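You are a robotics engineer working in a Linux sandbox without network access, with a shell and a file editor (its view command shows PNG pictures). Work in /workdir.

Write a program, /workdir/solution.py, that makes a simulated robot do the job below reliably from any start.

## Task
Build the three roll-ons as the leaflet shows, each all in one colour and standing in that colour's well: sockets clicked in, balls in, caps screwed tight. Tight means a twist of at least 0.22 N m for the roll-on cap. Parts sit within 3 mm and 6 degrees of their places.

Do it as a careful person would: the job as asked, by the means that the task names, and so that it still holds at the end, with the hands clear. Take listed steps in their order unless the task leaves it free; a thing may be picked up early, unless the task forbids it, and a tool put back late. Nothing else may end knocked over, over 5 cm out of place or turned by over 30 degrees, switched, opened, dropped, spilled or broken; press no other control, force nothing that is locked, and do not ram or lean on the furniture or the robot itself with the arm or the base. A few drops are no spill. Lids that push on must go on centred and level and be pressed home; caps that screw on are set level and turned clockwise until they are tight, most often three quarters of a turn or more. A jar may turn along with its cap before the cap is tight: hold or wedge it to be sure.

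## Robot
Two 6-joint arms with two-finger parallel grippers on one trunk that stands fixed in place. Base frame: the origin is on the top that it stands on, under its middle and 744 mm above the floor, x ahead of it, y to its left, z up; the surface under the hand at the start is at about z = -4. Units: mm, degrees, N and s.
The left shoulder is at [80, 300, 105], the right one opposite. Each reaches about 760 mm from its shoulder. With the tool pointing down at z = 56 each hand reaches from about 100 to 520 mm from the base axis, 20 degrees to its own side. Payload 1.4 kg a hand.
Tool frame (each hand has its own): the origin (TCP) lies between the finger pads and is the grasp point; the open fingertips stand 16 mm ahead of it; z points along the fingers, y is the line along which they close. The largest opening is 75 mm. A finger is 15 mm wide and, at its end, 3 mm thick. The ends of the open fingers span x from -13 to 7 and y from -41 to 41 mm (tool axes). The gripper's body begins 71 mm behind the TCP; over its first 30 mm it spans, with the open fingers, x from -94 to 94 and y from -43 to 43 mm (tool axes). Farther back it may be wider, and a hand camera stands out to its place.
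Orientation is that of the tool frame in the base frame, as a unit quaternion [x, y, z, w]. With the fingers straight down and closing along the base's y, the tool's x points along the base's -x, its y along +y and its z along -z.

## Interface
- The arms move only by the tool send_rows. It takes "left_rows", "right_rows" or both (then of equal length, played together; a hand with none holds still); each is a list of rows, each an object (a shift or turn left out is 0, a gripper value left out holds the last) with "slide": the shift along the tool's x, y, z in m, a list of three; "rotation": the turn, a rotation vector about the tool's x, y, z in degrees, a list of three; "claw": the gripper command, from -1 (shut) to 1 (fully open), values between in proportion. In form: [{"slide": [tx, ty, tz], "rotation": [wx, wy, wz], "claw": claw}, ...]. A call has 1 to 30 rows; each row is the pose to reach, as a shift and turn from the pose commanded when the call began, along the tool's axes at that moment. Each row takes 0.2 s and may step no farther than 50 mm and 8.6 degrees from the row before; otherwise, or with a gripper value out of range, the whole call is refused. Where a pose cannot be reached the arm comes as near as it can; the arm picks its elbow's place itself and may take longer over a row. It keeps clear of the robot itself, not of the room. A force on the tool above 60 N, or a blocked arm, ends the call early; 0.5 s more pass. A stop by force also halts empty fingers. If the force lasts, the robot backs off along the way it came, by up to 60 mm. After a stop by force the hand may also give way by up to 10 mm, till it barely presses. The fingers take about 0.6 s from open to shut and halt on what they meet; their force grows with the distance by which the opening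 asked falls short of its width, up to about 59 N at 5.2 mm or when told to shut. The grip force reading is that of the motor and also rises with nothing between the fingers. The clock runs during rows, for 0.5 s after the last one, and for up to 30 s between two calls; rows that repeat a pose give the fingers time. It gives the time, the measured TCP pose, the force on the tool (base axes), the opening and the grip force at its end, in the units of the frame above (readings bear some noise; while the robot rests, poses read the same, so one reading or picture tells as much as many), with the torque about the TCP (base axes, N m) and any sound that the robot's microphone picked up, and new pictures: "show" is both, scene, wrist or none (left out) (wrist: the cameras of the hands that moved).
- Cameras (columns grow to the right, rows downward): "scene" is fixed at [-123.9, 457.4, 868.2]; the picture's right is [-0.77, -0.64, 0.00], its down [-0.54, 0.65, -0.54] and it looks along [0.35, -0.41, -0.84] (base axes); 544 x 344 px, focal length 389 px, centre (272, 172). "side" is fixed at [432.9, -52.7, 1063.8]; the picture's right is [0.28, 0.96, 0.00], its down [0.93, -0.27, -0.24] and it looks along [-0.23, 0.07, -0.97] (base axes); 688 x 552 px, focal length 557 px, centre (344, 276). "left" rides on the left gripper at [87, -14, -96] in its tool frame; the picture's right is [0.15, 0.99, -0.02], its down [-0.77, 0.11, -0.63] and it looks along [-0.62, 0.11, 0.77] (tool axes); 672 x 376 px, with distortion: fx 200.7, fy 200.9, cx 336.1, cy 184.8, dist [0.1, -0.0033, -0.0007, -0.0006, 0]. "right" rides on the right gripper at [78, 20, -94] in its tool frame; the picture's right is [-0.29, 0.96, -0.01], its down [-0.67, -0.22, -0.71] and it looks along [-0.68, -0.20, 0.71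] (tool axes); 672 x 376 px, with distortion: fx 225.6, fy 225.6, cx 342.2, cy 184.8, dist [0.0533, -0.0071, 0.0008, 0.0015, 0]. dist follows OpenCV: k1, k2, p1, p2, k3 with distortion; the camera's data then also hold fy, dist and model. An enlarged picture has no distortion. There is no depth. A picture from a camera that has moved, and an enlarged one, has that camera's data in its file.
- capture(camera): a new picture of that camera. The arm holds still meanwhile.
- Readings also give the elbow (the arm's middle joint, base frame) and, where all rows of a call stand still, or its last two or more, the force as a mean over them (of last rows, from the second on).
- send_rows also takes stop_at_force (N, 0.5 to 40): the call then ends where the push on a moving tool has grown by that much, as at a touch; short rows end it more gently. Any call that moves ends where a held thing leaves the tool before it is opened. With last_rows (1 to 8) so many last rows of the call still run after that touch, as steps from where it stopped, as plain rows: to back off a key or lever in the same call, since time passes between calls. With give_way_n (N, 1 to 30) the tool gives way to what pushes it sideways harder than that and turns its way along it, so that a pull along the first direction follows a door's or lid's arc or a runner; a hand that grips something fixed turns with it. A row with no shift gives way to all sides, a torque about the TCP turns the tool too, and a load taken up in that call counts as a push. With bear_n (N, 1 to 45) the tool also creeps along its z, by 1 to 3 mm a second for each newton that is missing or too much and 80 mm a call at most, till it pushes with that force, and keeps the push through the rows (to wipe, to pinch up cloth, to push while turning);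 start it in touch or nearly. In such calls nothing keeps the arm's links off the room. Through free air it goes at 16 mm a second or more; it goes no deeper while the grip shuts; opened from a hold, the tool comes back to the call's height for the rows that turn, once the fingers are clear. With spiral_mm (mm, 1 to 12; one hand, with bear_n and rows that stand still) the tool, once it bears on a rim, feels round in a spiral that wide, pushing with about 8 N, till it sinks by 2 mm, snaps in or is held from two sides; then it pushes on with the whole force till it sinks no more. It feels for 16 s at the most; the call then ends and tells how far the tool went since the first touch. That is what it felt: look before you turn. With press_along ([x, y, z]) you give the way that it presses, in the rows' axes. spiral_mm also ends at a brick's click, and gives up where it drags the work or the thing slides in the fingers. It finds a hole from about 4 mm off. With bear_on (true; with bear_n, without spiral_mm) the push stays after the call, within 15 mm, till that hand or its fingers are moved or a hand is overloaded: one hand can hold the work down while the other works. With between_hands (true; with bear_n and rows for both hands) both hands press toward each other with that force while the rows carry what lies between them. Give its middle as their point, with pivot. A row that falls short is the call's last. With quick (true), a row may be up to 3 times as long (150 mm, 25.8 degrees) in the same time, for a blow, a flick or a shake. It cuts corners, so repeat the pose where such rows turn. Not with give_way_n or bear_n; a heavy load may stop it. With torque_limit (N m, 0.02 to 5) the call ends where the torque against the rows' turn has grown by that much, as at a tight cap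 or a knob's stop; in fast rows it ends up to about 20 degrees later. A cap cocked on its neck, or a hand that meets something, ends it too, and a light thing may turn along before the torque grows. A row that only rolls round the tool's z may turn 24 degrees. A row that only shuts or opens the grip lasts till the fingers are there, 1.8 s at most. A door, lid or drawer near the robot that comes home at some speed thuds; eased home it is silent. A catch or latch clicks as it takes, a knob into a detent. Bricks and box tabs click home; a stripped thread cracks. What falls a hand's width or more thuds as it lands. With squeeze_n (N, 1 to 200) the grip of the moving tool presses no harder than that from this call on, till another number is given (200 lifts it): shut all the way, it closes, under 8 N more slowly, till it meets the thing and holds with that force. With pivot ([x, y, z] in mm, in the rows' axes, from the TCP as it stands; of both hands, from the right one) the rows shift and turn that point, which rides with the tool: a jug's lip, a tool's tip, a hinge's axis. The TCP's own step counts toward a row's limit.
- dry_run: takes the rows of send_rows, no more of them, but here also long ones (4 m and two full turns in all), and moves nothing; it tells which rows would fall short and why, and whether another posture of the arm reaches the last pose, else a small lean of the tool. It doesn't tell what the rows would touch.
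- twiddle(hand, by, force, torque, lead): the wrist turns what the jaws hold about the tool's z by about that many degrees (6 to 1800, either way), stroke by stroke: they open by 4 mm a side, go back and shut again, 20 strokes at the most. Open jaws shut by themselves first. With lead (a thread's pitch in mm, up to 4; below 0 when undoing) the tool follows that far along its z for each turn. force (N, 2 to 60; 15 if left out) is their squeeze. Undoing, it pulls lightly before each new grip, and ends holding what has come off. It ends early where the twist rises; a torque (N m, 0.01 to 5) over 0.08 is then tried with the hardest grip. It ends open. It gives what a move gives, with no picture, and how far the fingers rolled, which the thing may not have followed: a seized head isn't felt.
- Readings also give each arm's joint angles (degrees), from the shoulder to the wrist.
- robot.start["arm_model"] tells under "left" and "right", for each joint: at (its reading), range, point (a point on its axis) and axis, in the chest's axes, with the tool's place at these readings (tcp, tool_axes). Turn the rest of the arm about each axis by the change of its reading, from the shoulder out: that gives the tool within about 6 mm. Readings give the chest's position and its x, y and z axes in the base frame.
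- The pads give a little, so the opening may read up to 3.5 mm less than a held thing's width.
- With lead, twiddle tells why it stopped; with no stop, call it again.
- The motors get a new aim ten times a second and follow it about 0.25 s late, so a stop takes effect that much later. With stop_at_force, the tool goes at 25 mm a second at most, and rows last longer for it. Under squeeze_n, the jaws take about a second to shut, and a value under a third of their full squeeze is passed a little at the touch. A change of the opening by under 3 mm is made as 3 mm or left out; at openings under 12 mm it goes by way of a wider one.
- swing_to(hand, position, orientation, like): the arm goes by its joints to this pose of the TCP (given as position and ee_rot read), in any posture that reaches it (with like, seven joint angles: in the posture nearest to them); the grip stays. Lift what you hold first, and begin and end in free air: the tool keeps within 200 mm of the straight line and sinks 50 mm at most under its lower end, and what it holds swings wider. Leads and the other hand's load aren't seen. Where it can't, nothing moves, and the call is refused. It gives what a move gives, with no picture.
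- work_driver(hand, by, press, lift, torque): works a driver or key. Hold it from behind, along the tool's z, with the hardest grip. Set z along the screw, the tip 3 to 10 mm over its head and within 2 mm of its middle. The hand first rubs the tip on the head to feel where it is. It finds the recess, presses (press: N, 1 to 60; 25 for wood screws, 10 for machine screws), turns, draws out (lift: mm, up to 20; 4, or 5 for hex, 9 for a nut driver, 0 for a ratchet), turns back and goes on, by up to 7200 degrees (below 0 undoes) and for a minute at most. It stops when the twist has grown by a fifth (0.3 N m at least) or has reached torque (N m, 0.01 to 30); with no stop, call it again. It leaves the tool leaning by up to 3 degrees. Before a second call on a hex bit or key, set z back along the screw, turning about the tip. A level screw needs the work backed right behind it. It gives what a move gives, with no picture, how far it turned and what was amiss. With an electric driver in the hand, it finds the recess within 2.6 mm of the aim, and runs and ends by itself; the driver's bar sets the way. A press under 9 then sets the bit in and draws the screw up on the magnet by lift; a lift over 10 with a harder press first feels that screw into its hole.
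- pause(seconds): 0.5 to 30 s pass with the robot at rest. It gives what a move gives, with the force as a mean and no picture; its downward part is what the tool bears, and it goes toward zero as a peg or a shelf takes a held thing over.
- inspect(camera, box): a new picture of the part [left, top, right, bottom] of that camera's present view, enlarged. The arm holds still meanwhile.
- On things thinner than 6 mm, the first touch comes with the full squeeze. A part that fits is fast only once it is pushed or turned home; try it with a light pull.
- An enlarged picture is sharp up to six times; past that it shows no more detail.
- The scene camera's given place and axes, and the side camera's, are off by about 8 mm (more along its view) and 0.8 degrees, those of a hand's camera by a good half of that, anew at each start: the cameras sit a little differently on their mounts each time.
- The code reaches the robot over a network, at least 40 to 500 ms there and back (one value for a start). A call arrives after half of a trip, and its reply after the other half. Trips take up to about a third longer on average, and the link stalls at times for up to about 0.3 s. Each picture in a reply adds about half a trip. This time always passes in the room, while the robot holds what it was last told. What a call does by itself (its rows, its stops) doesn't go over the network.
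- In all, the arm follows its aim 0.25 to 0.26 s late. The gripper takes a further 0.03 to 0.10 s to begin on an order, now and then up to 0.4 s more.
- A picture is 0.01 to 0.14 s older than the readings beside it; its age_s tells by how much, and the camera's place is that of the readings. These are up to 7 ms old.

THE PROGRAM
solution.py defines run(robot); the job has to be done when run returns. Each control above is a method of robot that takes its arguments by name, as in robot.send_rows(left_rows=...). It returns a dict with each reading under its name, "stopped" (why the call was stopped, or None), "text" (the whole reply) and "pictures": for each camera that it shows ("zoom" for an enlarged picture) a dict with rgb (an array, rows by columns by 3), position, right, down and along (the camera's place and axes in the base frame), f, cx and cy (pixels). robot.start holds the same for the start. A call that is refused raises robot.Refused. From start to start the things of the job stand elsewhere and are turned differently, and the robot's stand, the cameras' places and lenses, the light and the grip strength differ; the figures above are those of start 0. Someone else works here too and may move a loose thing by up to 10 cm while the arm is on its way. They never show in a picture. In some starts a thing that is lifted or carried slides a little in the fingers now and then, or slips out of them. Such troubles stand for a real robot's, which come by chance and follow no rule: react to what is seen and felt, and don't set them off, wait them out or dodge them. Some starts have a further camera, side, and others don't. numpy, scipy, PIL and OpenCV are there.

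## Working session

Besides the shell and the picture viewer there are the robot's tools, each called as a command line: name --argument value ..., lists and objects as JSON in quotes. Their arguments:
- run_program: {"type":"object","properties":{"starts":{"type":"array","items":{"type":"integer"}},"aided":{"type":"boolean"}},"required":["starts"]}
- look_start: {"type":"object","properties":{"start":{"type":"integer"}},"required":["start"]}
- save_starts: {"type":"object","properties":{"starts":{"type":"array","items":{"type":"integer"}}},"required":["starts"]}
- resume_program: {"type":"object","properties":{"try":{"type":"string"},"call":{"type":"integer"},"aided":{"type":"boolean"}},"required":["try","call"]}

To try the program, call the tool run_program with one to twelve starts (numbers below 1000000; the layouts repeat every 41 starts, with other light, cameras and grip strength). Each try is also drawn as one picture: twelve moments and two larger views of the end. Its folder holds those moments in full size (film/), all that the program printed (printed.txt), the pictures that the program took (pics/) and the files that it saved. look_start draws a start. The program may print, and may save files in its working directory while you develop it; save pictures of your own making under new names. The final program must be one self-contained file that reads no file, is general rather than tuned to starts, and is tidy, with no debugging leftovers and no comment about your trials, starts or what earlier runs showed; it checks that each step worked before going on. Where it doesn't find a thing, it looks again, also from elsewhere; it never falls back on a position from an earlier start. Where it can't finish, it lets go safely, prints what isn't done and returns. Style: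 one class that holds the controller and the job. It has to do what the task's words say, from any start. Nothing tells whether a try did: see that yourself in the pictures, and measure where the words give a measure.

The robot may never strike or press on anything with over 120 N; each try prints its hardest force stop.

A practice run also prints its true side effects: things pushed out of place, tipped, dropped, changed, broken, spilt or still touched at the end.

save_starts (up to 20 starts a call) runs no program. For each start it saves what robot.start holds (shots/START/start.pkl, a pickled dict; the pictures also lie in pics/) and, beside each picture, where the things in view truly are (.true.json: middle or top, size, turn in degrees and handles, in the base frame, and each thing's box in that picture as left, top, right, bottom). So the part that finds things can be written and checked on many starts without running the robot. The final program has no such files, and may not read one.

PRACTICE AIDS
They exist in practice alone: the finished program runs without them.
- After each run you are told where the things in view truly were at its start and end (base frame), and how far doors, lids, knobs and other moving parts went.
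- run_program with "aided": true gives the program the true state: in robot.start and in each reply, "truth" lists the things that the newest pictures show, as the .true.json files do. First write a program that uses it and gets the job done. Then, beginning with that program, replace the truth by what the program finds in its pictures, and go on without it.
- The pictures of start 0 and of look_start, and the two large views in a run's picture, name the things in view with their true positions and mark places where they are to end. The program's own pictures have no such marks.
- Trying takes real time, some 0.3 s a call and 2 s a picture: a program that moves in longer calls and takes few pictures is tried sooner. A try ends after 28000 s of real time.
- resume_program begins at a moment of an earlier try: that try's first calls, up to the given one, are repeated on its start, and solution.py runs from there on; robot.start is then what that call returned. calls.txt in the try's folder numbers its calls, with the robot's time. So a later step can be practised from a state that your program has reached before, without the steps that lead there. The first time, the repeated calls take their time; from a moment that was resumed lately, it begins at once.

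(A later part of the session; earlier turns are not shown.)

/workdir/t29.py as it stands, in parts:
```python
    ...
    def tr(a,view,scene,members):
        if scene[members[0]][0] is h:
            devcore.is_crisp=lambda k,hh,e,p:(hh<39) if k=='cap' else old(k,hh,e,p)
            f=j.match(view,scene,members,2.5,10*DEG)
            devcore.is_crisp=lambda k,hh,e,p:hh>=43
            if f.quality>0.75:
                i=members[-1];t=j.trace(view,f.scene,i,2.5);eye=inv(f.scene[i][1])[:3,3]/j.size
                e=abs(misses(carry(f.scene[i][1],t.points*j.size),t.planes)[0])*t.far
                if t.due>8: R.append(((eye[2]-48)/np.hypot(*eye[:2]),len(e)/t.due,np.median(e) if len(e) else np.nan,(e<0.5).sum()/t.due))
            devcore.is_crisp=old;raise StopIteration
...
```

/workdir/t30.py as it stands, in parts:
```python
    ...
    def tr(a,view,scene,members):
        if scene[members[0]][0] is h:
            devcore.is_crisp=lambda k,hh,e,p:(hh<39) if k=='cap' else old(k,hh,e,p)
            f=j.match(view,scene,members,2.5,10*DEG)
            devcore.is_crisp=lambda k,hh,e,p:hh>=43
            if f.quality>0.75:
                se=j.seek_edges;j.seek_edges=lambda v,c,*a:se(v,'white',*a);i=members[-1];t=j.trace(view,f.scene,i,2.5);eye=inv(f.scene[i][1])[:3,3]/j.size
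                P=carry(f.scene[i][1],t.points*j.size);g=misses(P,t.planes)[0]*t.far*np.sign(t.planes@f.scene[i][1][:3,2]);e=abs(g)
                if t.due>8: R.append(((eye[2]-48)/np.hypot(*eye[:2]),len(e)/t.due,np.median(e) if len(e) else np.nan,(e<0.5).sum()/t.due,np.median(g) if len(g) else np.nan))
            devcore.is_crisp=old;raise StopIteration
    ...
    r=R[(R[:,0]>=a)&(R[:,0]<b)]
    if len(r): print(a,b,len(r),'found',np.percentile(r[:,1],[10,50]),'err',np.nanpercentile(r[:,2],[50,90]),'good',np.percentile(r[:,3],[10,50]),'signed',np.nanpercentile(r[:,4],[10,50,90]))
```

View /workdir/tmp/a.png

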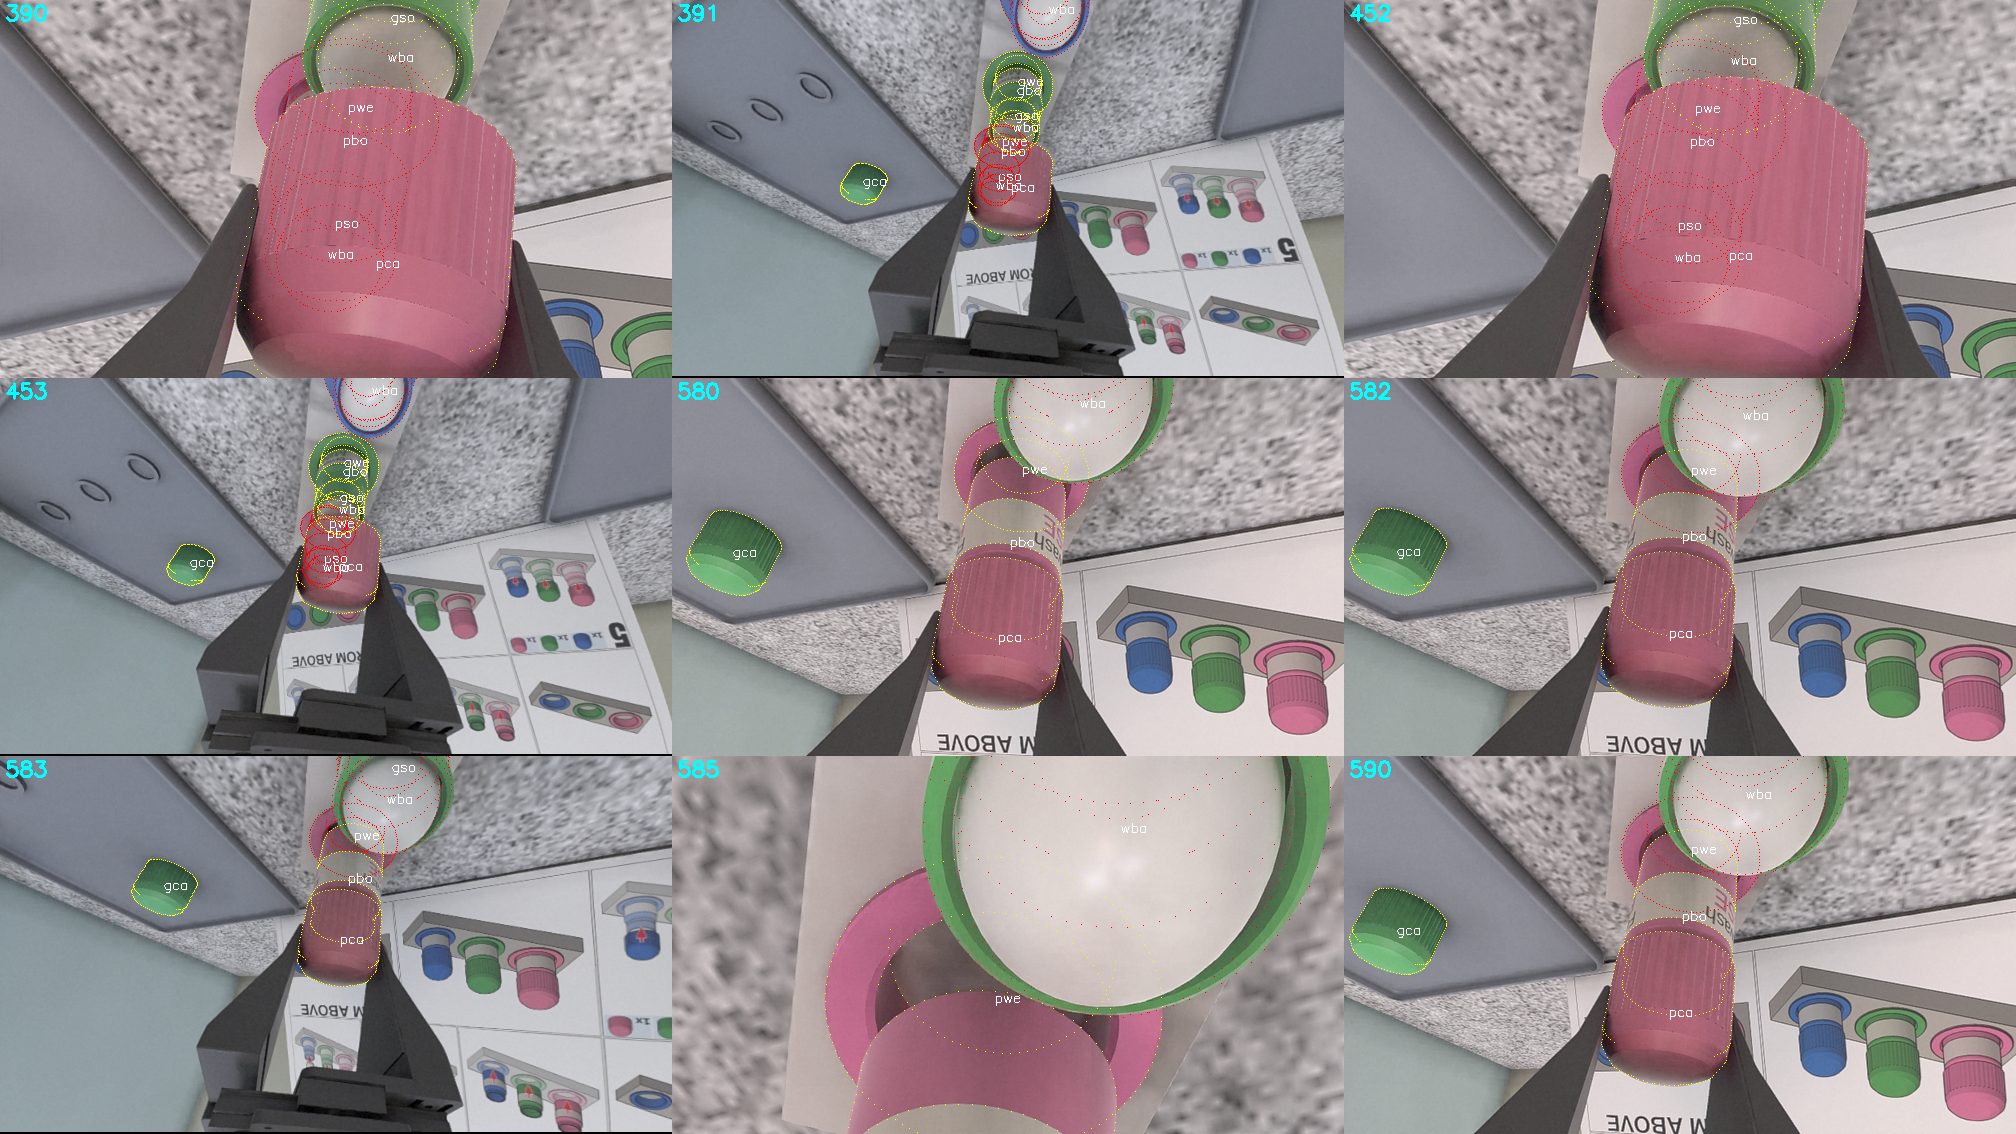

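```bash
cd /workdir && export OMP_NUM_THREADS=1; sed -e "s/i=members\[-1\];t=j.trace/se=j.seek_edges;j.seek_edges=lambda v,c,*a:se(v,'white',*a);i=members[-1];t=j.trace/" -e "s/e=abs(misses(carry(f.scene\[i\]\[1\],t.points\*j.size),t.planes)\[0\])\*t.far/P=carry(f.scene[i][1],t.points*j.size);g=misses(P,t.planes)[0]*t.far*np.sign(t.planes@f.scene[i][1][:3,2]);e=abs(g)/" -e "s/(e<0.5).sum()\/t.due))/(e<0.5).sum()\/t.due,np.median(g) if len(g) else np.nan))/" -e "s/'good',np.percentile(r\[:,3\],\[10,50\])/&,'signed',np.nanpercentile(r[:,4],[10,50,90])/" t29.py > t30.py; python3 t30.py
```

```text
0 0.45 60 found [0.74 0.96] err [0.34 0.9 ] good [0.32 0.58] signed [-0.67 -0.12  0.32]
0.45 0.55 53 found [0.88 0.97] err [0.25 0.6 ] good [0.14 0.68] signed [-0.13  0.15  0.53]
0.55 0.65 5 found [0.96 1.  ] err [0.3  0.33] good [0.64 0.69] signed [-0.33  0.06  0.25]
0.65 0.75 61 found [0.96 1.  ] err [0.24 0.48] good [0.48 0.79] signed [-0.22  0.06  0.33]
0.75 0.85 9 found [0.91 0.96] err [0.58 0.89] good [0.28 0.42] signed [-0.3  -0.09  0.87]
0.85 0.95 14 found [0.94 1.  ] err [0.2  0.28] good [0.68 0.78] signed [-0.08  0.1   0.22]
0.95 1.1 17 found [0.95 1.  ] err [0.12 0.24] good [0.64 0.85] signed [-0.24  0.03  0.08]
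1.1 3 1 found [1. 1.] err [0.04 0.04] good [0.94 0.94] signed [0.01 0.01 0.01]
```

```bash
cd /workdir && wc -l src/*.py && cat mk.sh && cat src/a_head.py
```

```text
   196 src/a_head.py
   407 src/b_arm.py
   510 src/c_see.py
   657 src/d_job.py
    92 src/dev.py
     4 src/e_run.py
     2 src/m0.py
    22 src/m1.py
     3 src/m2.py
    31 src/m3.py
    27 src/m4.py
    26 src/m5.py
    25 src/m6.py
    33 src/m7.py
    15 src/m8.py
    20 src/m9.py
  2070 total
#!/bin/bash
# mk.sh [main.py [run_start tag]]
cd /workdir/src; cat a_head.py b_arm.py c_see.py d_job.py e_run.py > ../core.py
if [ -n "$1" ]; then cat ../core.py dev.py $1 > ../solution.py; else cp ../core.py ../solution.py; fi
cat ../core.py dev.py > ../devcore.py
cd ..
if [ -n "$2" ]; then python3 - $2 $3 <<'P'
import sys,base64,zlib
from viz import *
sn=[s for s in getlog(sys.argv[1])[0] if s['k']=='mark' and sys.argv[2] in(s['tag'],str(s['n']))][-1]
open('solution.py','a').write('\nSTATE=%r\nN0=%d\n'%(base64.b64encode(zlib.compress(sn['state'])),sn['n']));print('resume at call',sn['n'])
P
fi
python3 -m py_compile solution.py
"""Builds three roll-ons in the leaflet's order: bottles, sockets, balls, caps.

The hand cameras match the parts' outlines to their known shapes. One Kalman filter holds the
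parts' places, their common size and each arm's error, so every picture also calibrates the arm.
The arms are driven joint by joint, with offsets for friction and for the force that is wanted.
Lengths are in mm, angles in radians, forces in N and torques in N m.
"""
from collections import Counter
from itertools import product
from types import SimpleNamespace as Record

import cv2
import numpy as np
from numpy.linalg import inv, norm
from scipy.spatial.transform import Rotation

DEG = np.pi / 180
UP = np.array([0.0, 0.0, 1.0])
JOINTS = [0, 1, 3, 4, 5, 6]  # the joint readings that move
STIFFNESS = np.array([80.0, 80.0, 80.0, 10.0, 10.0, 10.0])  # torque per angle of each joint
DRAG = np.array([0.25, 0.7, 0.6, 0.5, 0.35, 0.45]) * DEG  # by which friction holds each one back
COLOURS = ("pink", "green", "blue")
TRAY_FLOOR = 4.3  # height over the table
PITCH = 4.0  # of a cap's thread
FIRM, TIGHT = 0.3, 0.47  # twists that the pads always bear, and that only the thread's end gives
TRIES = 10  # for each step of the job
BEST_MERIT = 34  # that a grip can score
ROLLS = np.arange(105, -106, -15) * DEG  # of the grips that are compared

# An arm's survey postures: outward bearing and distance from its base, lean and roll (degrees).
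LOOKOUTS = ((0, 190, 0, 0), (0, 300, 0, 0), (-10, 270, 0, -65), (-42, 300, 0, 0), (-35, 300, 0, 70),
            (-25, 260, 25, 45), (-42, 290, 28, 0))

# Half sections at size 1: radius, height, and whether the face up to the next corner is coloured.
SHAPES = {
    "well": np.array([(39, 27.2, 0), (33.8, 27.2, 1), (33.8, 29, 1), (25.3, 29, 1),
                      (23.85, 27.5, 1), (23.85, 8.4, 0), (0, 8.4, 0)]),
    "bottle": np.array([(0, 0, 1), (22.6, 0, 1), (23.2, 0.5, 1), (23.5, 26, 0), (23.5, 49.5, 1),
                        (23.25, 52.8, 1), (20.8, 56.9, 1), (20.7, 69, 1), (20.4, 69.4, 1),
                        (0, 69.4, 1)]),
    "socket": np.array([(11.9, 0, 1), (16.2, 0, 1), (16.85, 0.65, 1), (16.85, 8.2, 1),
                        (20.35, 8.2, 1), (20.55, 24.8, 1), (20.1, 25.3, 1), (17.6, 25.3, 1),
                        (17.6, 17.5, 1), (11.9, 11, 1), (11.9, 0, 1), (12, 0, 1)]),
    "ball": np.array([(17 * np.sin(a), 17 - 17 * np.cos(a), 1) for a in np.linspace(0, np.pi, 17)]),
    "cap": np.array([(0, 0, 1), (24.9, 0, 1), (24.8, 31.8, 1), (23.8, 32.4, 1), (23.65, 38.7, 1),
                     (19.5, 44.4, 1), (11, 47.5, 1), (0, 48, 1)]),
}
RADIUS = {kind: shape[shape[:, 2] > 0, 0].max() for kind, shape in SHAPES.items()}
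HEIGHT = {kind: shape[:, 1].max() for kind, shape in SHAPES.items()}

# For each part: what takes it; the height of its foot there when home, when loosely set and when
# just clear; how well it must be centred, and how much too high it may look when home; the height
# at which it is gripped, how far ahead of the TCP that is, and the squeeze; the hardest push and
# the turn that it gets in that grip.
FITS = {
    "bottle": Record(on="well", seat=8.8, rest=8.8, mouth=29.0, within=0.9, proud=2.4,
                     grip=43.0, ahead=4.0, squeeze=40, push=0, sweep=0),
    "socket": Record(on="bottle", seat=61.3, rest=67.0, mouth=69.4, within=0.7, proud=1.8,
                     grip=19.0, ahead=9.0, squeeze=55, push=54, sweep=0),
    "ball": Record(on="socket", seat=5.0, rest=10.2, mouth=25.0, within=1.5, proud=1.5,
                   grip=17.0, ahead=10.0, squeeze=20, push=0, sweep=0),
    "cap": Record(on="bottle", seat=57.0, rest=64.7, mouth=87.0, within=0.9, proud=0.9,
                  grip=29.0, ahead=4.0, squeeze=40, push=12, sweep=60 * DEG),
}


def unit(v):
    return v / np.maximum(norm(v, axis=-1, keepdims=True), 1e-12)


def turn(vector):
    return cv2.Rodrigues(np.array(vector, float))[0]


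def turn_vector(matrix):
    return Rotation.from_matrix(matrix).as_rotvec()


def turn_between(a, b):
    """The smallest turn that takes the unit vector a to b."""
    axis = np.cross(a, b)
    return turn(unit(axis) * np.arctan2(norm(axis), a @ b))


def pose(rotation=np.eye(3), place=(0, 0, 0)):
    out = np.eye(4)
    out[:3, :3], out[:3, 3] = rotation, place
    return out


def raised(frame, height):
    return pose(place=UP * height) @ frame


def backed(tool, distance):
    return tool @ pose(place=-UP * distance)


def screwed(tool, frame, angle, lead):
    """A pose turned about a frame's z, and moved along it by lead for each turn."""
    return frame @ pose(turn(UP * angle), UP * lead * angle / (2 * np.pi)) @ inv(frame) @ tool


def carry(frame, points):
    return np.asarray(points) @ frame[:3, :3].T + frame[:3, 3]


def screws(axes, points):
    """Columns of (shift at the origin, turn) for unit turns about the given lines."""
    return np.vstack([np.cross(points, axes).T, axes.T])


def misses(sights, planes):
    """The angles by which lines of sight miss planes, and their change with the lines' ends."""
    far = norm(sights, axis=1, keepdims=True)
    angles = (sights * planes).sum(1, keepdims=True) / far
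    return angles[:, 0], (planes - angles * sights / far) / far


def revolve(section, angles):
    radius, height = np.transpose(section)
    return np.c_[radius * np.cos(angles), radius * np.sin(angles), height + 0 * angles]


def outline(shape, eye, step):
    """Points, tangents and outward directions where a shape's colour ends, seen from eye."""
    edges = np.diff(shape[:, :2], axis=0)
    along = unit(edges)
    normal = np.c_[along[:, 1], -along[:, 0]]
    off, bearing = max(np.hypot(eye[0], eye[1]), 1e-6), np.arctan2(eye[1], eye[0])
    found = []
    for j, (radius, height, coloured) in enumerate(shape[:-1]):
        count = int(round(norm(edges[j]) / step))
        if coloured and count and normal[j, 0] > 1e-3:
            limb = (radius - normal[j, 1] * (eye[2] - height) / normal[j, 0]) / off
            if abs(limb) < 1:
                section = shape[j, :2] + np.outer((np.arange(count) + 0.5) / count, edges[j])
                for side in (-1, 1):
                    angles = np.full(count, bearing + side * np.arccos(limb))
                    found.append([revolve(v, angles) for v in (section, along[j], normal[j])])
        if j == 0:
            continue
        angles = np.arange(0, 2 * np.pi, step / radius)
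        before, after = (n[0] * (off * np.cos(angles - bearing) - radius) + n[1] * (eye[2] - height)
                         > 0 for n in normal[j - 1:j + 1])
        if coloured != shape[j - 1, 2]:
            angles, outward = angles[before & after], -along[j - 1] if coloured else along[j]
        elif coloured and along[j - 1] @ normal[j] > 0:
            angles, outward = angles[before != after], normal[j - 1] + normal[j]
        else:
            continue
        found.append([revolve(shape[j, :2], angles), revolve((1, 0), angles + np.pi / 2),
                      revolve(outward, angles)])
    return [np.vstack(column) for column in zip(*found)]


def is_crisp(kind, heights, eye, pixel):
    """Which points of an outline show as a sharp change of colour. From afar a bottle's lettering
    blurs into the band below it, and from the side a cap's top mirrors the room."""
    if kind == "bottle" and pixel > 0.5:
        return heights != 26
    if kind == "cap" and eye[2] - HEIGHT["cap"] < 0.55 * np.hypot(eye[0], eye[1]):
        return heights < 43
    return np.ones(len(heights), bool)


def first_hit(shape, eye, rays):
    """For each ray, the distance to a shape and whether the face that it meets is coloured."""
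    (r0, z0, coloured), (r1, z1, _) = shape[:-1].T[:, :, None], shape[1:].T[:, :, None]
    z1 = np.where(z1 == z0, z0 + 0.02, z1)
    slope = (r1 - r0) / (z1 - z0)
    radius = r0 + slope * (eye[2] - z0)
    a = (rays[:, :2] ** 2).sum(1) - (slope * rays[:, 2]) ** 2
    b = rays[:, :2] @ eye[:2] - radius * slope * rays[:, 2]
    with np.errstate(all="ignore"):
        root = np.sqrt(b * b - a * (eye[:2] @ eye[:2] - radius ** 2))
        far = np.array([-b - root, -b + root]) / a
        height = eye[2] + far * rays[:, 2]
        far = np.where((far > 0) & ((height - z0) * (height - z1) <= 0), far, np.inf).min(0)
    return far.min(0), coloured[far.argmin(0), 0] > 0


def hand_blocks(opening):
    """The fingers and the gripper's body as blocks of eight corners in the tool frame."""
    levels = [(16, -6, 5, 3), (0, -19, 7, 8), (-20, -38, 8, 15), (-44, -68, 9, 25),
              (-55, -94, 10, 27), (-71, -94, 10, 27)]
    blocks = []
    for side in (-1, 1):
        rings = [[(x, side * (opening / 2 + y), z) for x in (back, front) for y in (0, thick)]
                 for z, back, front, thick in levels]
        blocks += [a + b for a, b in zip(rings, rings[1:])]
    for xs, half, zs in (((-94, 10), 46, (-62, -100)), ((-78, -12), 33, (-100, -170))):
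        blocks.append([(x, y, z) for z in zs for x in xs for y in (-half, half)])
    return np.array(blocks, float)
```

```bash
cd /workdir && cat src/c_see.py
```

```text
    # ---- Seeing ----

    @staticmethod
    def make_view(picture):
        """A picture with its lens, its colours balanced, and how much of each colour it shows."""
        axes = np.transpose([picture["right"], picture["down"], picture["along"]])
        lens = np.array([[picture["f"], 0, picture["cx"] - 0.5],
                         [0, picture.get("fy", picture["f"]), picture["cy"] - 0.5], [0, 0, 1]])
        image = cv2.GaussianBlur(np.float32(picture["rgb"]), (0, 0), 0.7)
        some = image.reshape(-1, 3)[::11] + 1
        grey = np.vstack([some[some.min(1) > 0.68 * some.max(1)], np.ones(3)])
        image /= np.median(grey / grey.mean(1, keepdims=True), 0)
        red, green, blue = cv2.split(image)
        light = np.maximum(np.maximum(red, green), blue)
        tones = {"pink": red - green - np.maximum(green - blue, 0),
                 "green": 1.35 * (green - np.maximum(red, blue)),
                 "blue": 0.85 * (blue - red - 2 * np.maximum(green - 0.75 * blue, 0))}
        tones = {colour: tone / (light + 12) for colour, tone in tones.items()}
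        return Record(pose=pose(Rotation.from_matrix(axes).as_matrix(), picture["position"]),
                      lens=lens, warp=np.array(picture.get("dist", np.zeros(5)), float),
                      focal=picture["f"], image=image, light=light, tones=tones,
                      plain=np.max(list(tones.values()), 0) < 0.17,
                      corner=np.array(light.shape[::-1]) - 1)

    @staticmethod
    def project(view, points):
        """The pixels of points given in the camera's frame."""
        flat = np.clip(points[:, :2] / np.maximum(points[:, 2:], 1), -20, 20)
        (k1, k2, p1, p2, _), (x, y) = view.warp, np.clip(flat, -2, 2).T
        r2 = np.minimum(x * x + y * y, 4)
        flat = flat * (1 + k1 * r2 + k2 * r2 * r2)[:, None] + np.c_[
            2 * p1 * x * y + p2 * (r2 + 2 * x * x), p1 * (r2 + 2 * y * y) + 2 * p2 * x * y]
        return flat @ view.lens[:2, :2] + view.lens[:2, 2]

    def sample(self, view, layer, points):
        column, row = np.clip(self.project(view, points).round(), 0, view.corner).astype(int).T
        return layer[row, column]

    @staticmethod
    def rays(view, pixels):
        flat = cv2.undistortPointsIter(np.float64(pixels).reshape(-1, 1, 2), view.lens, view.warp,
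                                       None, None, (cv2.TERM_CRITERIA_COUNT, 20, 0))[:, 0]
        return unit(np.c_[flat, np.ones(len(flat))])

    @staticmethod
    def in_sight(view, pixels):
        """Which pixels lie in the picture and not on a gripper."""
        column, row = np.clip(pixels.round(), 0, view.corner).astype(int).T
        return ((pixels > 4) & (pixels < view.corner - 4)).all(1) & ~view.hidden[row, column]

    def photograph(self, arm, subjects):
        """A view from a hand's camera, enlarged on the given parts or points, if any."""
        box = None
        if subjects:
            cube = np.vstack([np.eye(3), -np.eye(3)]) * 42
            points = np.vstack([(self.middle(p) if isinstance(p, Record) else p) + cube
                                for p in subjects])
            pixels = self.project(arm.view, carry(inv(self.camera(arm)[0]), points))
            box = np.clip([pixels.min(0), pixels.max(0)], 0, arm.view.corner).astype(int)
        if box is not None and 20 < (box[1] - box[0]).min() and (
                box[1] - box[0] < 0.85 * arm.view.corner).all():
            picture = self.robot.inspect(camera=arm.name, box=box.ravel().tolist())
            view = self.make_view(picture["pictures"]["zoom"])
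        else:
            view = self.make_view(self.robot.capture(camera=arm.name)["pictures"][arm.name])
        view.pose = self.camera(arm)[0]
        hands = np.zeros(view.light.shape, np.uint8)
        for hand in self.arms:
            for block in carry(inv(view.pose) @ self.where(hand), hand_blocks(hand.opening)):
                if block[:, 2].min() > 0:
                    hull = cv2.convexHull(np.int32(self.project(view, block)))
                    cv2.fillConvexPoly(hands, hull, 1)
        view.hands = cv2.distanceTransform(1 - hands, cv2.DIST_L2, 3) < view.focal * 0.03
        dark = np.uint8(view.hands & view.plain & (view.light < 75))
        view.hidden = cv2.dilate(dark, np.ones((7, 7))) > 0
        return view

    def render(self, scene, rays):
        """For each ray, the index of the scene's part that it meets in its colour (-1: in
        another colour, -2: none). A scene lists (part, pose in the camera's frame)."""
        nearest, which = np.full(len(rays), np.inf), np.full(len(rays), -2)
        for index, (part, frame) in enumerate(scene):
            middle = carry(frame, UP * HEIGHT[part.kind] * self.size / 2)
            near = np.flatnonzero(middle @ middle - (rays @ middle) ** 2 < 46 ** 2)
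            if len(near):
                far, coloured = first_hit(SHAPES[part.kind], inv(frame)[:3, 3] / self.size,
                                          rays[near] @ frame[:3, :3])
                closer = far < nearest[near]
                nearest[near[closer]] = far[closer]
                which[near[closer]] = np.where(coloured[closer], index, -1)
        return which

    def shown_outline(self, view, scene, index, pixel):
        """The points of a part's outline that should show, in its own frame at size 1, and their
        places and outward directions in the camera's frame. A pixel is that wide on the part."""
        part, frame = scene[index]
        eye = inv(frame)[:3, 3] / self.size
        own, tangent, outward = outline(SHAPES[part.kind], eye, max(1.5, 1.5 * pixel))
        points = carry(frame, own * self.size)
        normal = unit(np.cross(points, tangent @ frame[:3, :3].T))
        normal *= np.sign((normal * (outward @ frame[:3, :3].T)).sum(1))[:, None]
        keep = self.in_sight(view, self.project(view, points))
        keep &= points[:, 2] > 0.45 * norm(points, axis=1)
        keep &= is_crisp(part.kind, own[:, 2], eye, pixel)
        if keep.any():
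            rays = np.vstack([points[keep] + off * normal[keep] for off in (-0.4, 0.4, 2)])
            met = self.render(scene, unit(rays)).reshape(3, -1)
            alike = np.array([p.colour == part.colour for p, _ in scene] + [False, False])
            keep[keep] = (met[0] == index) & ~alike[met[1]] & ~alike[met[2]]
        return own[keep], points[keep], normal[keep]

    @staticmethod
    def seek_edges(view, colour, pixels, across, span):
        """Where a colour ends on a line across each pixel, within a span. Also gives on which
        lines it clearly does, and on how many it goes right through."""
        def on_lines(layer):
            return cv2.remap(layer, grid, None, cv2.INTER_LINEAR, None, cv2.BORDER_REPLICATE)
        steps = np.arange(-span - 4, span + 4.1, 0.5)
        grid = np.float32(pixels[:, None] + steps[:, None] * across[:, None])
        colours = on_lines(view.image)
        if colour == "white":
            level = np.log(colours + 10)
            drop = np.minimum(np.abs(level[:, 4:-12] - level[:, 12:-4]).max(2), 1)
            drop -= 2.5 * np.abs(level[:, :-16] - level[:, 3:-13]).max(2)
            merged = 0
        else:
            tone = np.clip(on_lines(view.tones[colour]), 0, 0.4)
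            drop, merged = tone[:, 3:-13] - tone[:, 13:-3], (tone.min(1) > 0.2).sum()
        drop = drop * (1 - 0.4 * (steps[8:-8] / (span + 1)) ** 2)
        best = drop.argmax(1)
        window = colours[np.arange(len(best))[:, None], best[:, None] + np.arange(17)]
        inside, outside = window[:, 1:4].mean(1), window[:, -4:-1].mean(1)
        contrast, shading = inside - outside, unit(inside + outside)
        if colour != "white":
            contrast -= 0.9 * shading * (contrast * shading).sum(1, keepdims=True)
        slope = -np.diff((window * contrast[:, None]).sum(2))
        slope = np.maximum(slope - 0.35 * slope.max(1, keepdims=True), 0) + 1e-9
        off = steps[best] + 0.25 + 0.5 * (slope @ np.arange(16)) / slope.sum(1)
        return pixels + off[:, None] * across, drop.max(1) > 0.12, merged

    def trace(self, view, scene, index, reach):
        """Seeks a part's edges within reach of where the scene has them. Gives the outline's
        points in the part's frame, the planes through the camera in which they were found, and
        how many points should show."""
        part, frame = scene[index]
        far = norm(frame[:3, 3])
        out = Record(part=part, points=np.zeros((0, 3)), planes=np.zeros((0, 3)), due=0,
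                     pixel=far / view.focal, far=far)
        own, points, normal = self.shown_outline(view, scene, index, out.pixel)
        if len(own) >= 5:
            pixels = self.project(view, points)
            along = unit(self.project(view, points + 0.1 * unit(np.cross(points, normal))) - pixels)
            across, span = along[:, ::-1] * (1, -1), np.ceil(max(2.5, reach / out.pixel))
            edge, found, merged = self.seek_edges(view, part.colour, pixels, across, span)
            found &= self.in_sight(view, edge)
            planes = unit(np.cross(self.rays(view, edge + along), self.rays(view, edge)))
            out.points, out.planes, out.due = own[found], planes[found], len(own) - 0.5 * merged
        return out

    def match(self, view, scene, members, reach, tilt=3 * DEG):
        """Moves the scene's parts with the given indices, as one, onto their edges."""
        scene = list(scene)
        first, frame = scene[members[0]]
        centre = carry(frame, UP * HEIGHT[first.kind] * self.size / 2)
        prior = np.diag(1 / np.square([max(reach, 5)] * 3 + [tilt] * 3))
        motion = np.zeros(6)
        for reach in [reach] + list(np.geomspace(reach, 1.5, int(2 * np.log(reach)) + 1)):
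            traces = [self.trace(view, scene, index, reach) for index in members]
            planes, due = np.vstack([t.planes for t in traces]), sum(t.due for t in traces)
            if len(planes) < 12:
                return Record(quality=0.0, due=due)
            noise = max(0.3 * reach, 0.6 * traces[0].pixel)
            for _ in range(4):
                points = np.vstack([carry(scene[index][1], t.points * self.size)
                                    for index, t in zip(members, traces)])
                errors, slopes = (v * norm(centre) for v in misses(points, planes))
                rows = np.c_[slopes, np.cross(points - centre, slopes)]
                weighed = rows.T / (noise + errors ** 2 / (2 * noise)) ** 2 * 40 / len(errors)
                cover = inv(weighed @ rows + prior)
                step = -cover @ (weighed @ errors + prior @ motion)
                move = pose(turn(step[3:]), centre + step[:3]) @ pose(place=-centre)
                motion, centre = motion + step, centre + step[:3]
                for index in members:
                    scene[index] = scene[index][0], move @ scene[index][1]
        quality = (np.abs(errors) < 0.35 + 0.5 * traces[0].pixel).sum() / due
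        return Record(quality=quality, due=due, traces=traces, shift=motion[:3], centre=centre,
                      cover=cover[:3, :3], scene=scene)

    def fill(self, view, scene, members):
        """The largest share in sight of any of some parts, and how much is in their colour."""
        share = shown = right = 0
        for index in members:
            part, frame = scene[index]
            spots = np.random.default_rng(0).uniform((-1, -1, 0), (1, 1, 1), (300, 3))
            spots *= np.array([RADIUS[part.kind]] * 2 + [HEIGHT[part.kind]]) * self.size
            rays = unit(carry(frame, spots))
            whole = (self.render([scene[index]], rays) == 0).sum()
            rays = rays[(self.render(scene, rays) == index) & (rays[:, 2] > 0.45)]
            pixels = self.project(view, rays * 100)
            column, row = pixels[self.in_sight(view, pixels)].round().astype(int).T
            mask = view.plain if part.colour == "white" else view.tones[part.colour] > 0.14
            shown, right = shown + len(row), right + mask[row, column].sum()
            share = max(share, len(row) / max(whole, 1))
        return share, right / max(shown, 1)

    def agreement(self, view, colour):
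        """The share of a view in which a colour shows just where it is expected."""
        rows, columns = np.mgrid[:view.corner[1]:6, :view.corner[0]:6].reshape(2, -1)
        scene = self.scene(view, self.placed())
        alike = np.array([part.colour == colour for part, _ in scene] + [False, False])
        expected = alike[self.render(scene, self.rays(view, np.c_[columns, rows]))]
        return (expected == (view.tones[colour][rows, columns] > 0.17)).mean()

    def is_hollow(self, view, part, frame):
        """Whether the top of a part is darker in its middle than on its rim."""
        lights = []
        for radius in (9, 18.8):
            ring = revolve((radius, HEIGHT[part.kind]), np.arange(24) * np.pi / 12) * self.size
            lights.append(np.median(self.sample(view, view.light, carry(frame, ring))))
        return lights[0] < 0.88 * lights[1]

    def gauge_ball(self, view, ball):
        """Notes whether a socket shows its ball, and how high: by how much of the rim it hides."""
        def rings(*radii):
            points = [revolve((r, HEIGHT["socket"]), np.arange(90) * np.pi / 45) for r in radii]
            points = carry(socket, np.vstack(points) * self.size)
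            return points[self.in_sight(view, self.project(view, points))]
        socket = inv(view.pose) @ self.where(ball.on)
        rim, middle = rings(18.4, 19.4), rings(5, 10)
        coloured = view.tones[ball.on.colour] > 0.17
        ball.seen = len(rim) > 110 and self.sample(view, coloured, middle).mean() < 0.2
        if ball.seen and not ball.home and view.focal > 3 * norm(socket[:3, 3]):
            heights = np.arange(-1, 9, 0.5)
            centres = carry(socket, np.outer(
                heights + (FITS["ball"].seat + RADIUS["ball"]) * self.size, UP))[:, None]
            nearest = np.minimum((centres * unit(rim)).sum(2), norm(rim, axis=1))[..., None]
            free = norm(unit(rim) * nearest - centres, axis=2) > RADIUS["ball"] * self.size
            wrong = (free != self.sample(view, coloured, rim)).sum(1)
            self.state[ball.at[2]] = heights[wrong <= wrong.min() + 1].mean()

    def ball_scores(self, view, pixels, far):
        """How much brighter a ball at each pixel and distance would be than what is round it."""
        even = np.log(cv2.morphologyEx(view.image.min(2), cv2.MORPH_OPEN, np.ones((5, 5))) + 10)
        rays = self.rays(view, pixels)
        first = unit(np.cross(rays, (0, 1, 0)))
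        steps = []
        for angle in np.arange(12) * np.pi / 6:
            arm = (np.cos(angle) * first + np.sin(angle) * np.cross(rays, first)) * RADIUS["ball"]
            inner, outer = (self.sample(view, even, rays * far[:, None] + arm * self.size * share)
                            for share in (0.6, 1.3))
            steps.append(inner - outer)
        return np.sort(steps, 0)[1:7].mean(0)

    def spots(self, view, colour, known):
        """Places where a patch of colour is not explained by a known scene, the likeliest first."""
        rows, columns = np.mgrid[:view.corner[1] + 1:3, :view.corner[0] + 1:3]
        pixels = np.c_[columns.ravel(), rows.ravel()]
        rays = self.rays(view, pixels)
        far = (self.table + 22 - view.pose[2, 3]) / np.minimum(rays @ view.pose[2, :3], -1e-3)
        free = self.render([entry for entry in known if entry[0].colour == colour], rays) == -2
        if colour == "white":
            scores = self.ball_scores(view, pixels, far) * free - 0.12
        else:
            mask = np.uint8(view.tones[colour] > 0.17)
            mask = cv2.morphologyEx(mask, cv2.MORPH_OPEN, np.ones((2, 2)))
            borders = cv2.findContours(mask, cv2.RETR_EXTERNAL, cv2.CHAIN_APPROX_SIMPLE)[0]
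            cv2.drawContours(mask, borders, -1, 1, -1)
            mask[rows.ravel()[~free], columns.ravel()[~free]] = 0
            widths = cv2.distanceTransform(np.pad(mask, 1), cv2.DIST_L2, 5)[1:-1:3, 1:-1:3]
            scores = widths.ravel() * far / view.focal - 6
        scores = np.float32(scores * (far < 420)).reshape(rows.shape)
        peaks = np.flatnonzero((scores > 0) & (scores >= cv2.dilate(scores, np.ones((7, 7)))))
        places = []
        for peak in peaks[np.argsort(-scores.ravel()[peaks])]:
            place = carry(view.pose, rays[peak] * far[peak])
            if all(norm(place - other) > 12 for other in places):
                places.append(place)
        return places[:10]

    def scene(self, view, parts):
        return [(part, inv(view.pose) @ self.where(part)) for part in parts]

    def identify(self, view, known, spot, choices):
        """The best match, if any is good, of one of some parts, standing in line with a spot."""
        ray = spot - view.pose[:3, 3]
        slack = 9 + 350 * np.sqrt(self.cover[self.size_at, self.size_at]) + 2 * view.doubt
        best = None
        for part in choices:
            was, part.on = part.on, "table"
            stack = [(p, inv(self.where(part)) @ self.where(p)) for p in self.stack(part)]
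            part.on = was
            top = max(frame[2, 3] + HEIGHT[p.kind] * self.size for p, frame in stack)
            floor = self.table + (part.kind != "well") * TRAY_FLOOR
            members = [i for i, (p, _) in enumerate(stack) if p is part or p.kind != "ball"]
            for share in (0.8, 0.3) if top > 55 else (0.5 if part.kind == "ball" else 0.7,):
                place = view.pose[:3, 3] + ray * (floor + share * top - view.pose[2, 3]) / ray[2]
                foot = inv(view.pose) @ pose(place=np.r_[place[:2], floor])
                fit = self.match(view, [(p, foot @ f) for p, f in stack] + known, members, 14)
                if fit.quality < (best.quality if best else 0.7) or fit.due < 30:
                    continue
                fit.part, fit.frame = part, view.pose @ fit.scene[0][1]
                shown, right = self.fill(view, fit.scene, members)
                if (part.kind in ("bottle", "socket", "cap")
                        and self.is_hollow(view, *fit.scene[0]) == (part.kind == "cap")):
                    continue
                if (abs(fit.frame[2, 3] - floor) < slack and right > 0.85 and fit.frame[0, 3] > 110
                        and shown > (0.4 if stack[1:] else 0.6)
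                        and fit.frame[2, 2] > np.cos(13 * DEG)):
                    best = fit
        return best

    def discover(self, view, missing):
        """Looks for the missing parts in those patches of colour that nothing else explains.
        The patches that match none are noted as the view's strays."""
        def known():
            gone = [p for lost in missing if not lost.seen for p in self.stack(lost)]
            return self.scene(view, [p for p in self.placed() if p not in gone])
        traces, view.strays = [], []
        for colour in sorted({part.colour for part in missing}):
            for spot in self.spots(view, colour, known()):
                choices = list({p.kind: p for p in missing[::-1]
                                if p.colour == colour and not p.seen}.values())
                alike = [entry for entry in known() if entry[0].colour == colour]
                if not choices or self.render(alike, unit(carry(inv(view.pose), [spot])))[0] > -2:
                    continue
                fit = self.identify(view, known(), spot, choices)
                if fit is None or any(norm((view.pose @ f - fit.frame)[:3, 3]) < 25
                                      for _, f in known()):
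                    view.strays.append((colour, spot))
                    continue
                self.put(fit.part, "table", pose(place=fit.frame[:3, 3]), (30, 30, 30), 5)
                fit.part.first_eye = view.pose[:3, 3]
                for trace in fit.traces:
                    trace.part.seen = True
                traces += fit.traces
        return traces

    @staticmethod
    def is_found(part):
        """A part counts as found once it has been seen from two places."""
        return part.on is not None and part.first_eye is None

    def confirm(self, part):
        """Takes a part as found, and as standing upright on the table or on a tray."""
        part.first_eye, at = None, part.at[2]
        floor = 0 if part.kind == "well" else TRAY_FLOOR
        error = abs(self.state[at] - floor)
        if error ** 2 > 9 * (self.cover[at, at] + 0.16):
            self.doubt(part.at[:3], error)
        self.pin(part.at[2:5], [max(0.4, error / 4), 0.2 * DEG, 0.2 * DEG], (floor, 0, 0))

    def groups(self, placed):
        """The indices of the placed parts, in lists of those that are known to move as one."""
        groups = []
        for index, part in enumerate(placed):
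            if part.on not in self.parts or self.cover[part.at[:3], part.at[:3]].sum() > 2:
                groups.append([index])
            elif part.kind != "ball":
                groups[-1].append(index)
        return groups

    def loosen(self, part, far):
        """Allows that a part has moved that far. The three wells move as one."""
        if part.kind == "well":
            rows = np.zeros((3, len(self.state)))
            for well in self.wells():
                x, y = (self.state[well.at[:2]] - self.state[part.at[:2]]) / 80
                rows[:, well.at[:2]] = (1, 0), (0, 1), (-y, x)
                self.doubt(well.at[:2], 0.2 * far)
            self.cover += rows.T @ rows * far ** 2
        elif part.on in self.arms:
            self.doubt(part.at, (far, 0.15 * far, far, 0.5 * DEG, min(far, 4) * 2 * DEG, 0.5 * DEG))
        else:
            self.doubt(part.at[:3], (far, far, 0.3 * far if part.on == "table" else far))

    def track(self, arm, view, scene, members):
        """The match, if any is good, of some parts near where they are thought to be. It is
        sought farther off only where that gives a clearly better one."""
        root, best, to_beat = scene[members[0]][0], None, 0.0
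        near = np.clip(2 * np.sqrt(np.trace(self.spread(arm, root, self.middle(root)))), 2.5, 25)
        tilt, filled = (10 * DEG, 0.6) if root.on in self.arms else (3 * DEG, 0.8)
        stages = [(near, 0.55), (near + 8, 0.55)] if near < 14 else [(near, 0.55)]
        if root.on in self.arms:
            stages += [(18, 0.85), (28, 0.85)]
        for reach, least in stages:
            if to_beat < 0.9:
                fit = self.match(view, scene, members, reach, tilt)
                if (fit.quality > max(least, to_beat) and fit.due > 20
                        and self.fill(view, fit.scene, members)[1] > filled):
                    best, to_beat = fit, fit.quality + 0.2
        return best

    def has_moved(self, arm, scene, members, fit):
        """Whether a match disagrees with where its parts were thought to be."""
        root = scene[members[0]][0]
        if root.on is arm:
            gaps = [t.far * misses(carry(scene[index][1], t.points * self.size), t.planes)[0]
                    for index, t in zip(members, fit.traces)]
            return np.percentile(np.abs(np.concatenate(gaps)), 60) > 0.45
        spread = self.spread(arm, root, self.middle(root)) + fit.cover + 0.1 * np.eye(3)
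        return fit.shift @ inv(spread) @ fit.shift > 14

    def spread(self, arm, part, point):
        """The covariance of a point of a part (or of the table), in a hand camera's frame."""
        camera, moves = self.camera(arm)
        moves = (self.frame(part) if part else self.seat("well", "table"))[1] - moves
        rows = camera[:3, :3].T @ (moves[:3] + np.cross(moves[3:].T, point).T)
        return rows @ self.cover @ rows.T

    def absorb(self, arm, view, prior, traces, widths):
        """Fits the unknowns and the view's pose to traced edges, ever less tolerant of stray
        ones. Gives the covariance that results."""
        cover = self.cover
        traces = [t for t in traces if len(t.points)]
        for width in widths if traces else ():
            camera, camera_moves = self.camera(arm)
            all_rows, all_errors = [], []
            for t in traces:
                frame, moves = self.frame(t.part)
                points = carry(frame, t.points * self.size)
                errors, slopes = misses(points - camera[:3, 3], t.planes @ camera[:3, :3].T)
                rows = np.c_[slopes, np.cross(points, slopes)] @ (moves - camera_moves)
                rows[:, self.size_at] += (t.points @ frame[:3, :3].T * slopes).sum(1)
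                noise = (0.07 + 0.25 * t.pixel) / t.far * (2 if t.part.kind == "ball" else 1)
                weight = min(1, 25 / len(errors)) ** 0.5 / noise
                weight = weight / (1 + (errors / noise / width) ** 2)
                all_rows.append(rows * weight[:, None])
                all_errors.append(errors * weight)
            self.state, cover = self.weigh(prior, np.vstack(all_rows), np.concatenate(all_errors))
        view.pose = self.camera(arm)[0]
        return cover

    def find_wall(self, arm, view):
        """Sets the wall beside an arm as far out as the speckled table top has been seen."""
        grey = np.uint8(np.clip(view.image.mean(2), 0, 255))
        rough = cv2.blur(np.abs(np.log((grey + 25.0) / (cv2.medianBlur(grey, 9) + 25.0))), (9, 9))
        mask = cv2.erode(np.uint8((rough > 0.025) & view.plain & ~view.hands), np.ones((13, 13)))
        for border in cv2.findContours(mask, cv2.RETR_EXTERNAL, cv2.CHAIN_APPROX_NONE)[0]:
            if cv2.contourArea(border) > 600:
                arm.speckles.append((arm.q, self.rays(view, border[::6])))
        seen = [[(x, arm.side * 360, 0) for x in (60, 480)]]
        for q, rays in arm.speckles:
            camera = self.camera(arm, q)[0]
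            rays = rays @ camera[:3, :3].T
            far = (self.table - camera[2, 3]) / np.minimum(rays[:, 2], -1e-3)
            points = camera[:3, 3] + rays * far[:, None]
            seen.append(points[(far < 650) & (points[:, 0] < 620)])
        normals = unit(np.array([(slope, arm.side, 0) for slope in np.linspace(-0.17, 0.17, 35)]))
        limits = (np.vstack(seen) @ normals.T).max(0)
        best = np.argmin((limits - 370 * normals[:, 0]) / np.abs(normals[:, 1]))
        arm.wall = np.r_[normals[best], limits[best]]

    def track_all(self, arm, view):
        """The traces of the placed parts in a view, and the parts that should show but do not."""
        placed = self.placed()
        scene, traces, absent = self.scene(view, placed), [], []
        for members in sorted(self.groups(placed), key=lambda g: norm(scene[g[0]][1][:3, 3])):
            root = placed[members[0]]
            shown = self.fill(view, scene, members)[0]
            if shown < 0.15 or norm(self.middle(root) - view.pose[:3, 3]) > 480:
                continue
            fit = self.track(arm, view, scene, members)
            if fit:
                if self.has_moved(arm, scene, members, fit):
                    if shown < 0.55 and (fit.quality < 0.9 or fit.due < 60):
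                        continue
                    self.loosen(root, max(norm(fit.shift), 1))
                scene = fit.scene
                traces += fit.traces
                for index in members:
                    placed[index].seen = True
            elif shown > 0.55 and root.on == "table":
                absent.insert(0, root)
                if root.first_eye is not None:
                    root.on = None
        return traces, absent

    def look(self, arm, *subjects):
        """Takes a picture and learns from it. Afterwards part.seen tells what it showed."""
        self.forget(arm.rest_at, [0.6] * 3 + [0.15 * DEG] * 3)
        view = self.photograph(arm, subjects)
        ahead = carry(view.pose, (0, -80, 250))
        view.doubt = np.sqrt(view.pose[2, :3] @ self.spread(arm, None, ahead) @ view.pose[2, :3])
        missing = sorted((p for p in self.parts if not self.is_found(p)), key=lambda p: bool(p.on))
        for part in self.parts:
            part.seen = False

        traces, absent = self.track_all(arm, view)
        prior = self.state.copy()
        self.absorb(arm, view, prior, traces, (300, 100, 20, 6))
        before = self.state.copy()
        traces += self.discover(view, absent + missing)
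        prior = np.where(self.state == before, prior, self.state)
        self.absorb(arm, view, prior, traces, (300, 100, 20, 6))
        scene = self.scene(view, self.placed())
        traces = [self.trace(view, scene, i, 1.5) for i, (part, _) in enumerate(scene) if part.seen]
        self.cover = self.absorb(arm, view, prior, traces, (4, 3))

        for part in self.parts:
            if part.seen and not self.is_found(part) and norm(
                    part.first_eye - view.pose[:3, 3]) > 40:
                self.confirm(part)
        view.pose = self.camera(arm)[0]
        for part in self.placed():
            if part.kind == "ball" and part.on in self.parts and part.on.seen:
                self.gauge_ball(view, part)
        if not subjects:
            self.find_wall(arm, view)
        return view
```

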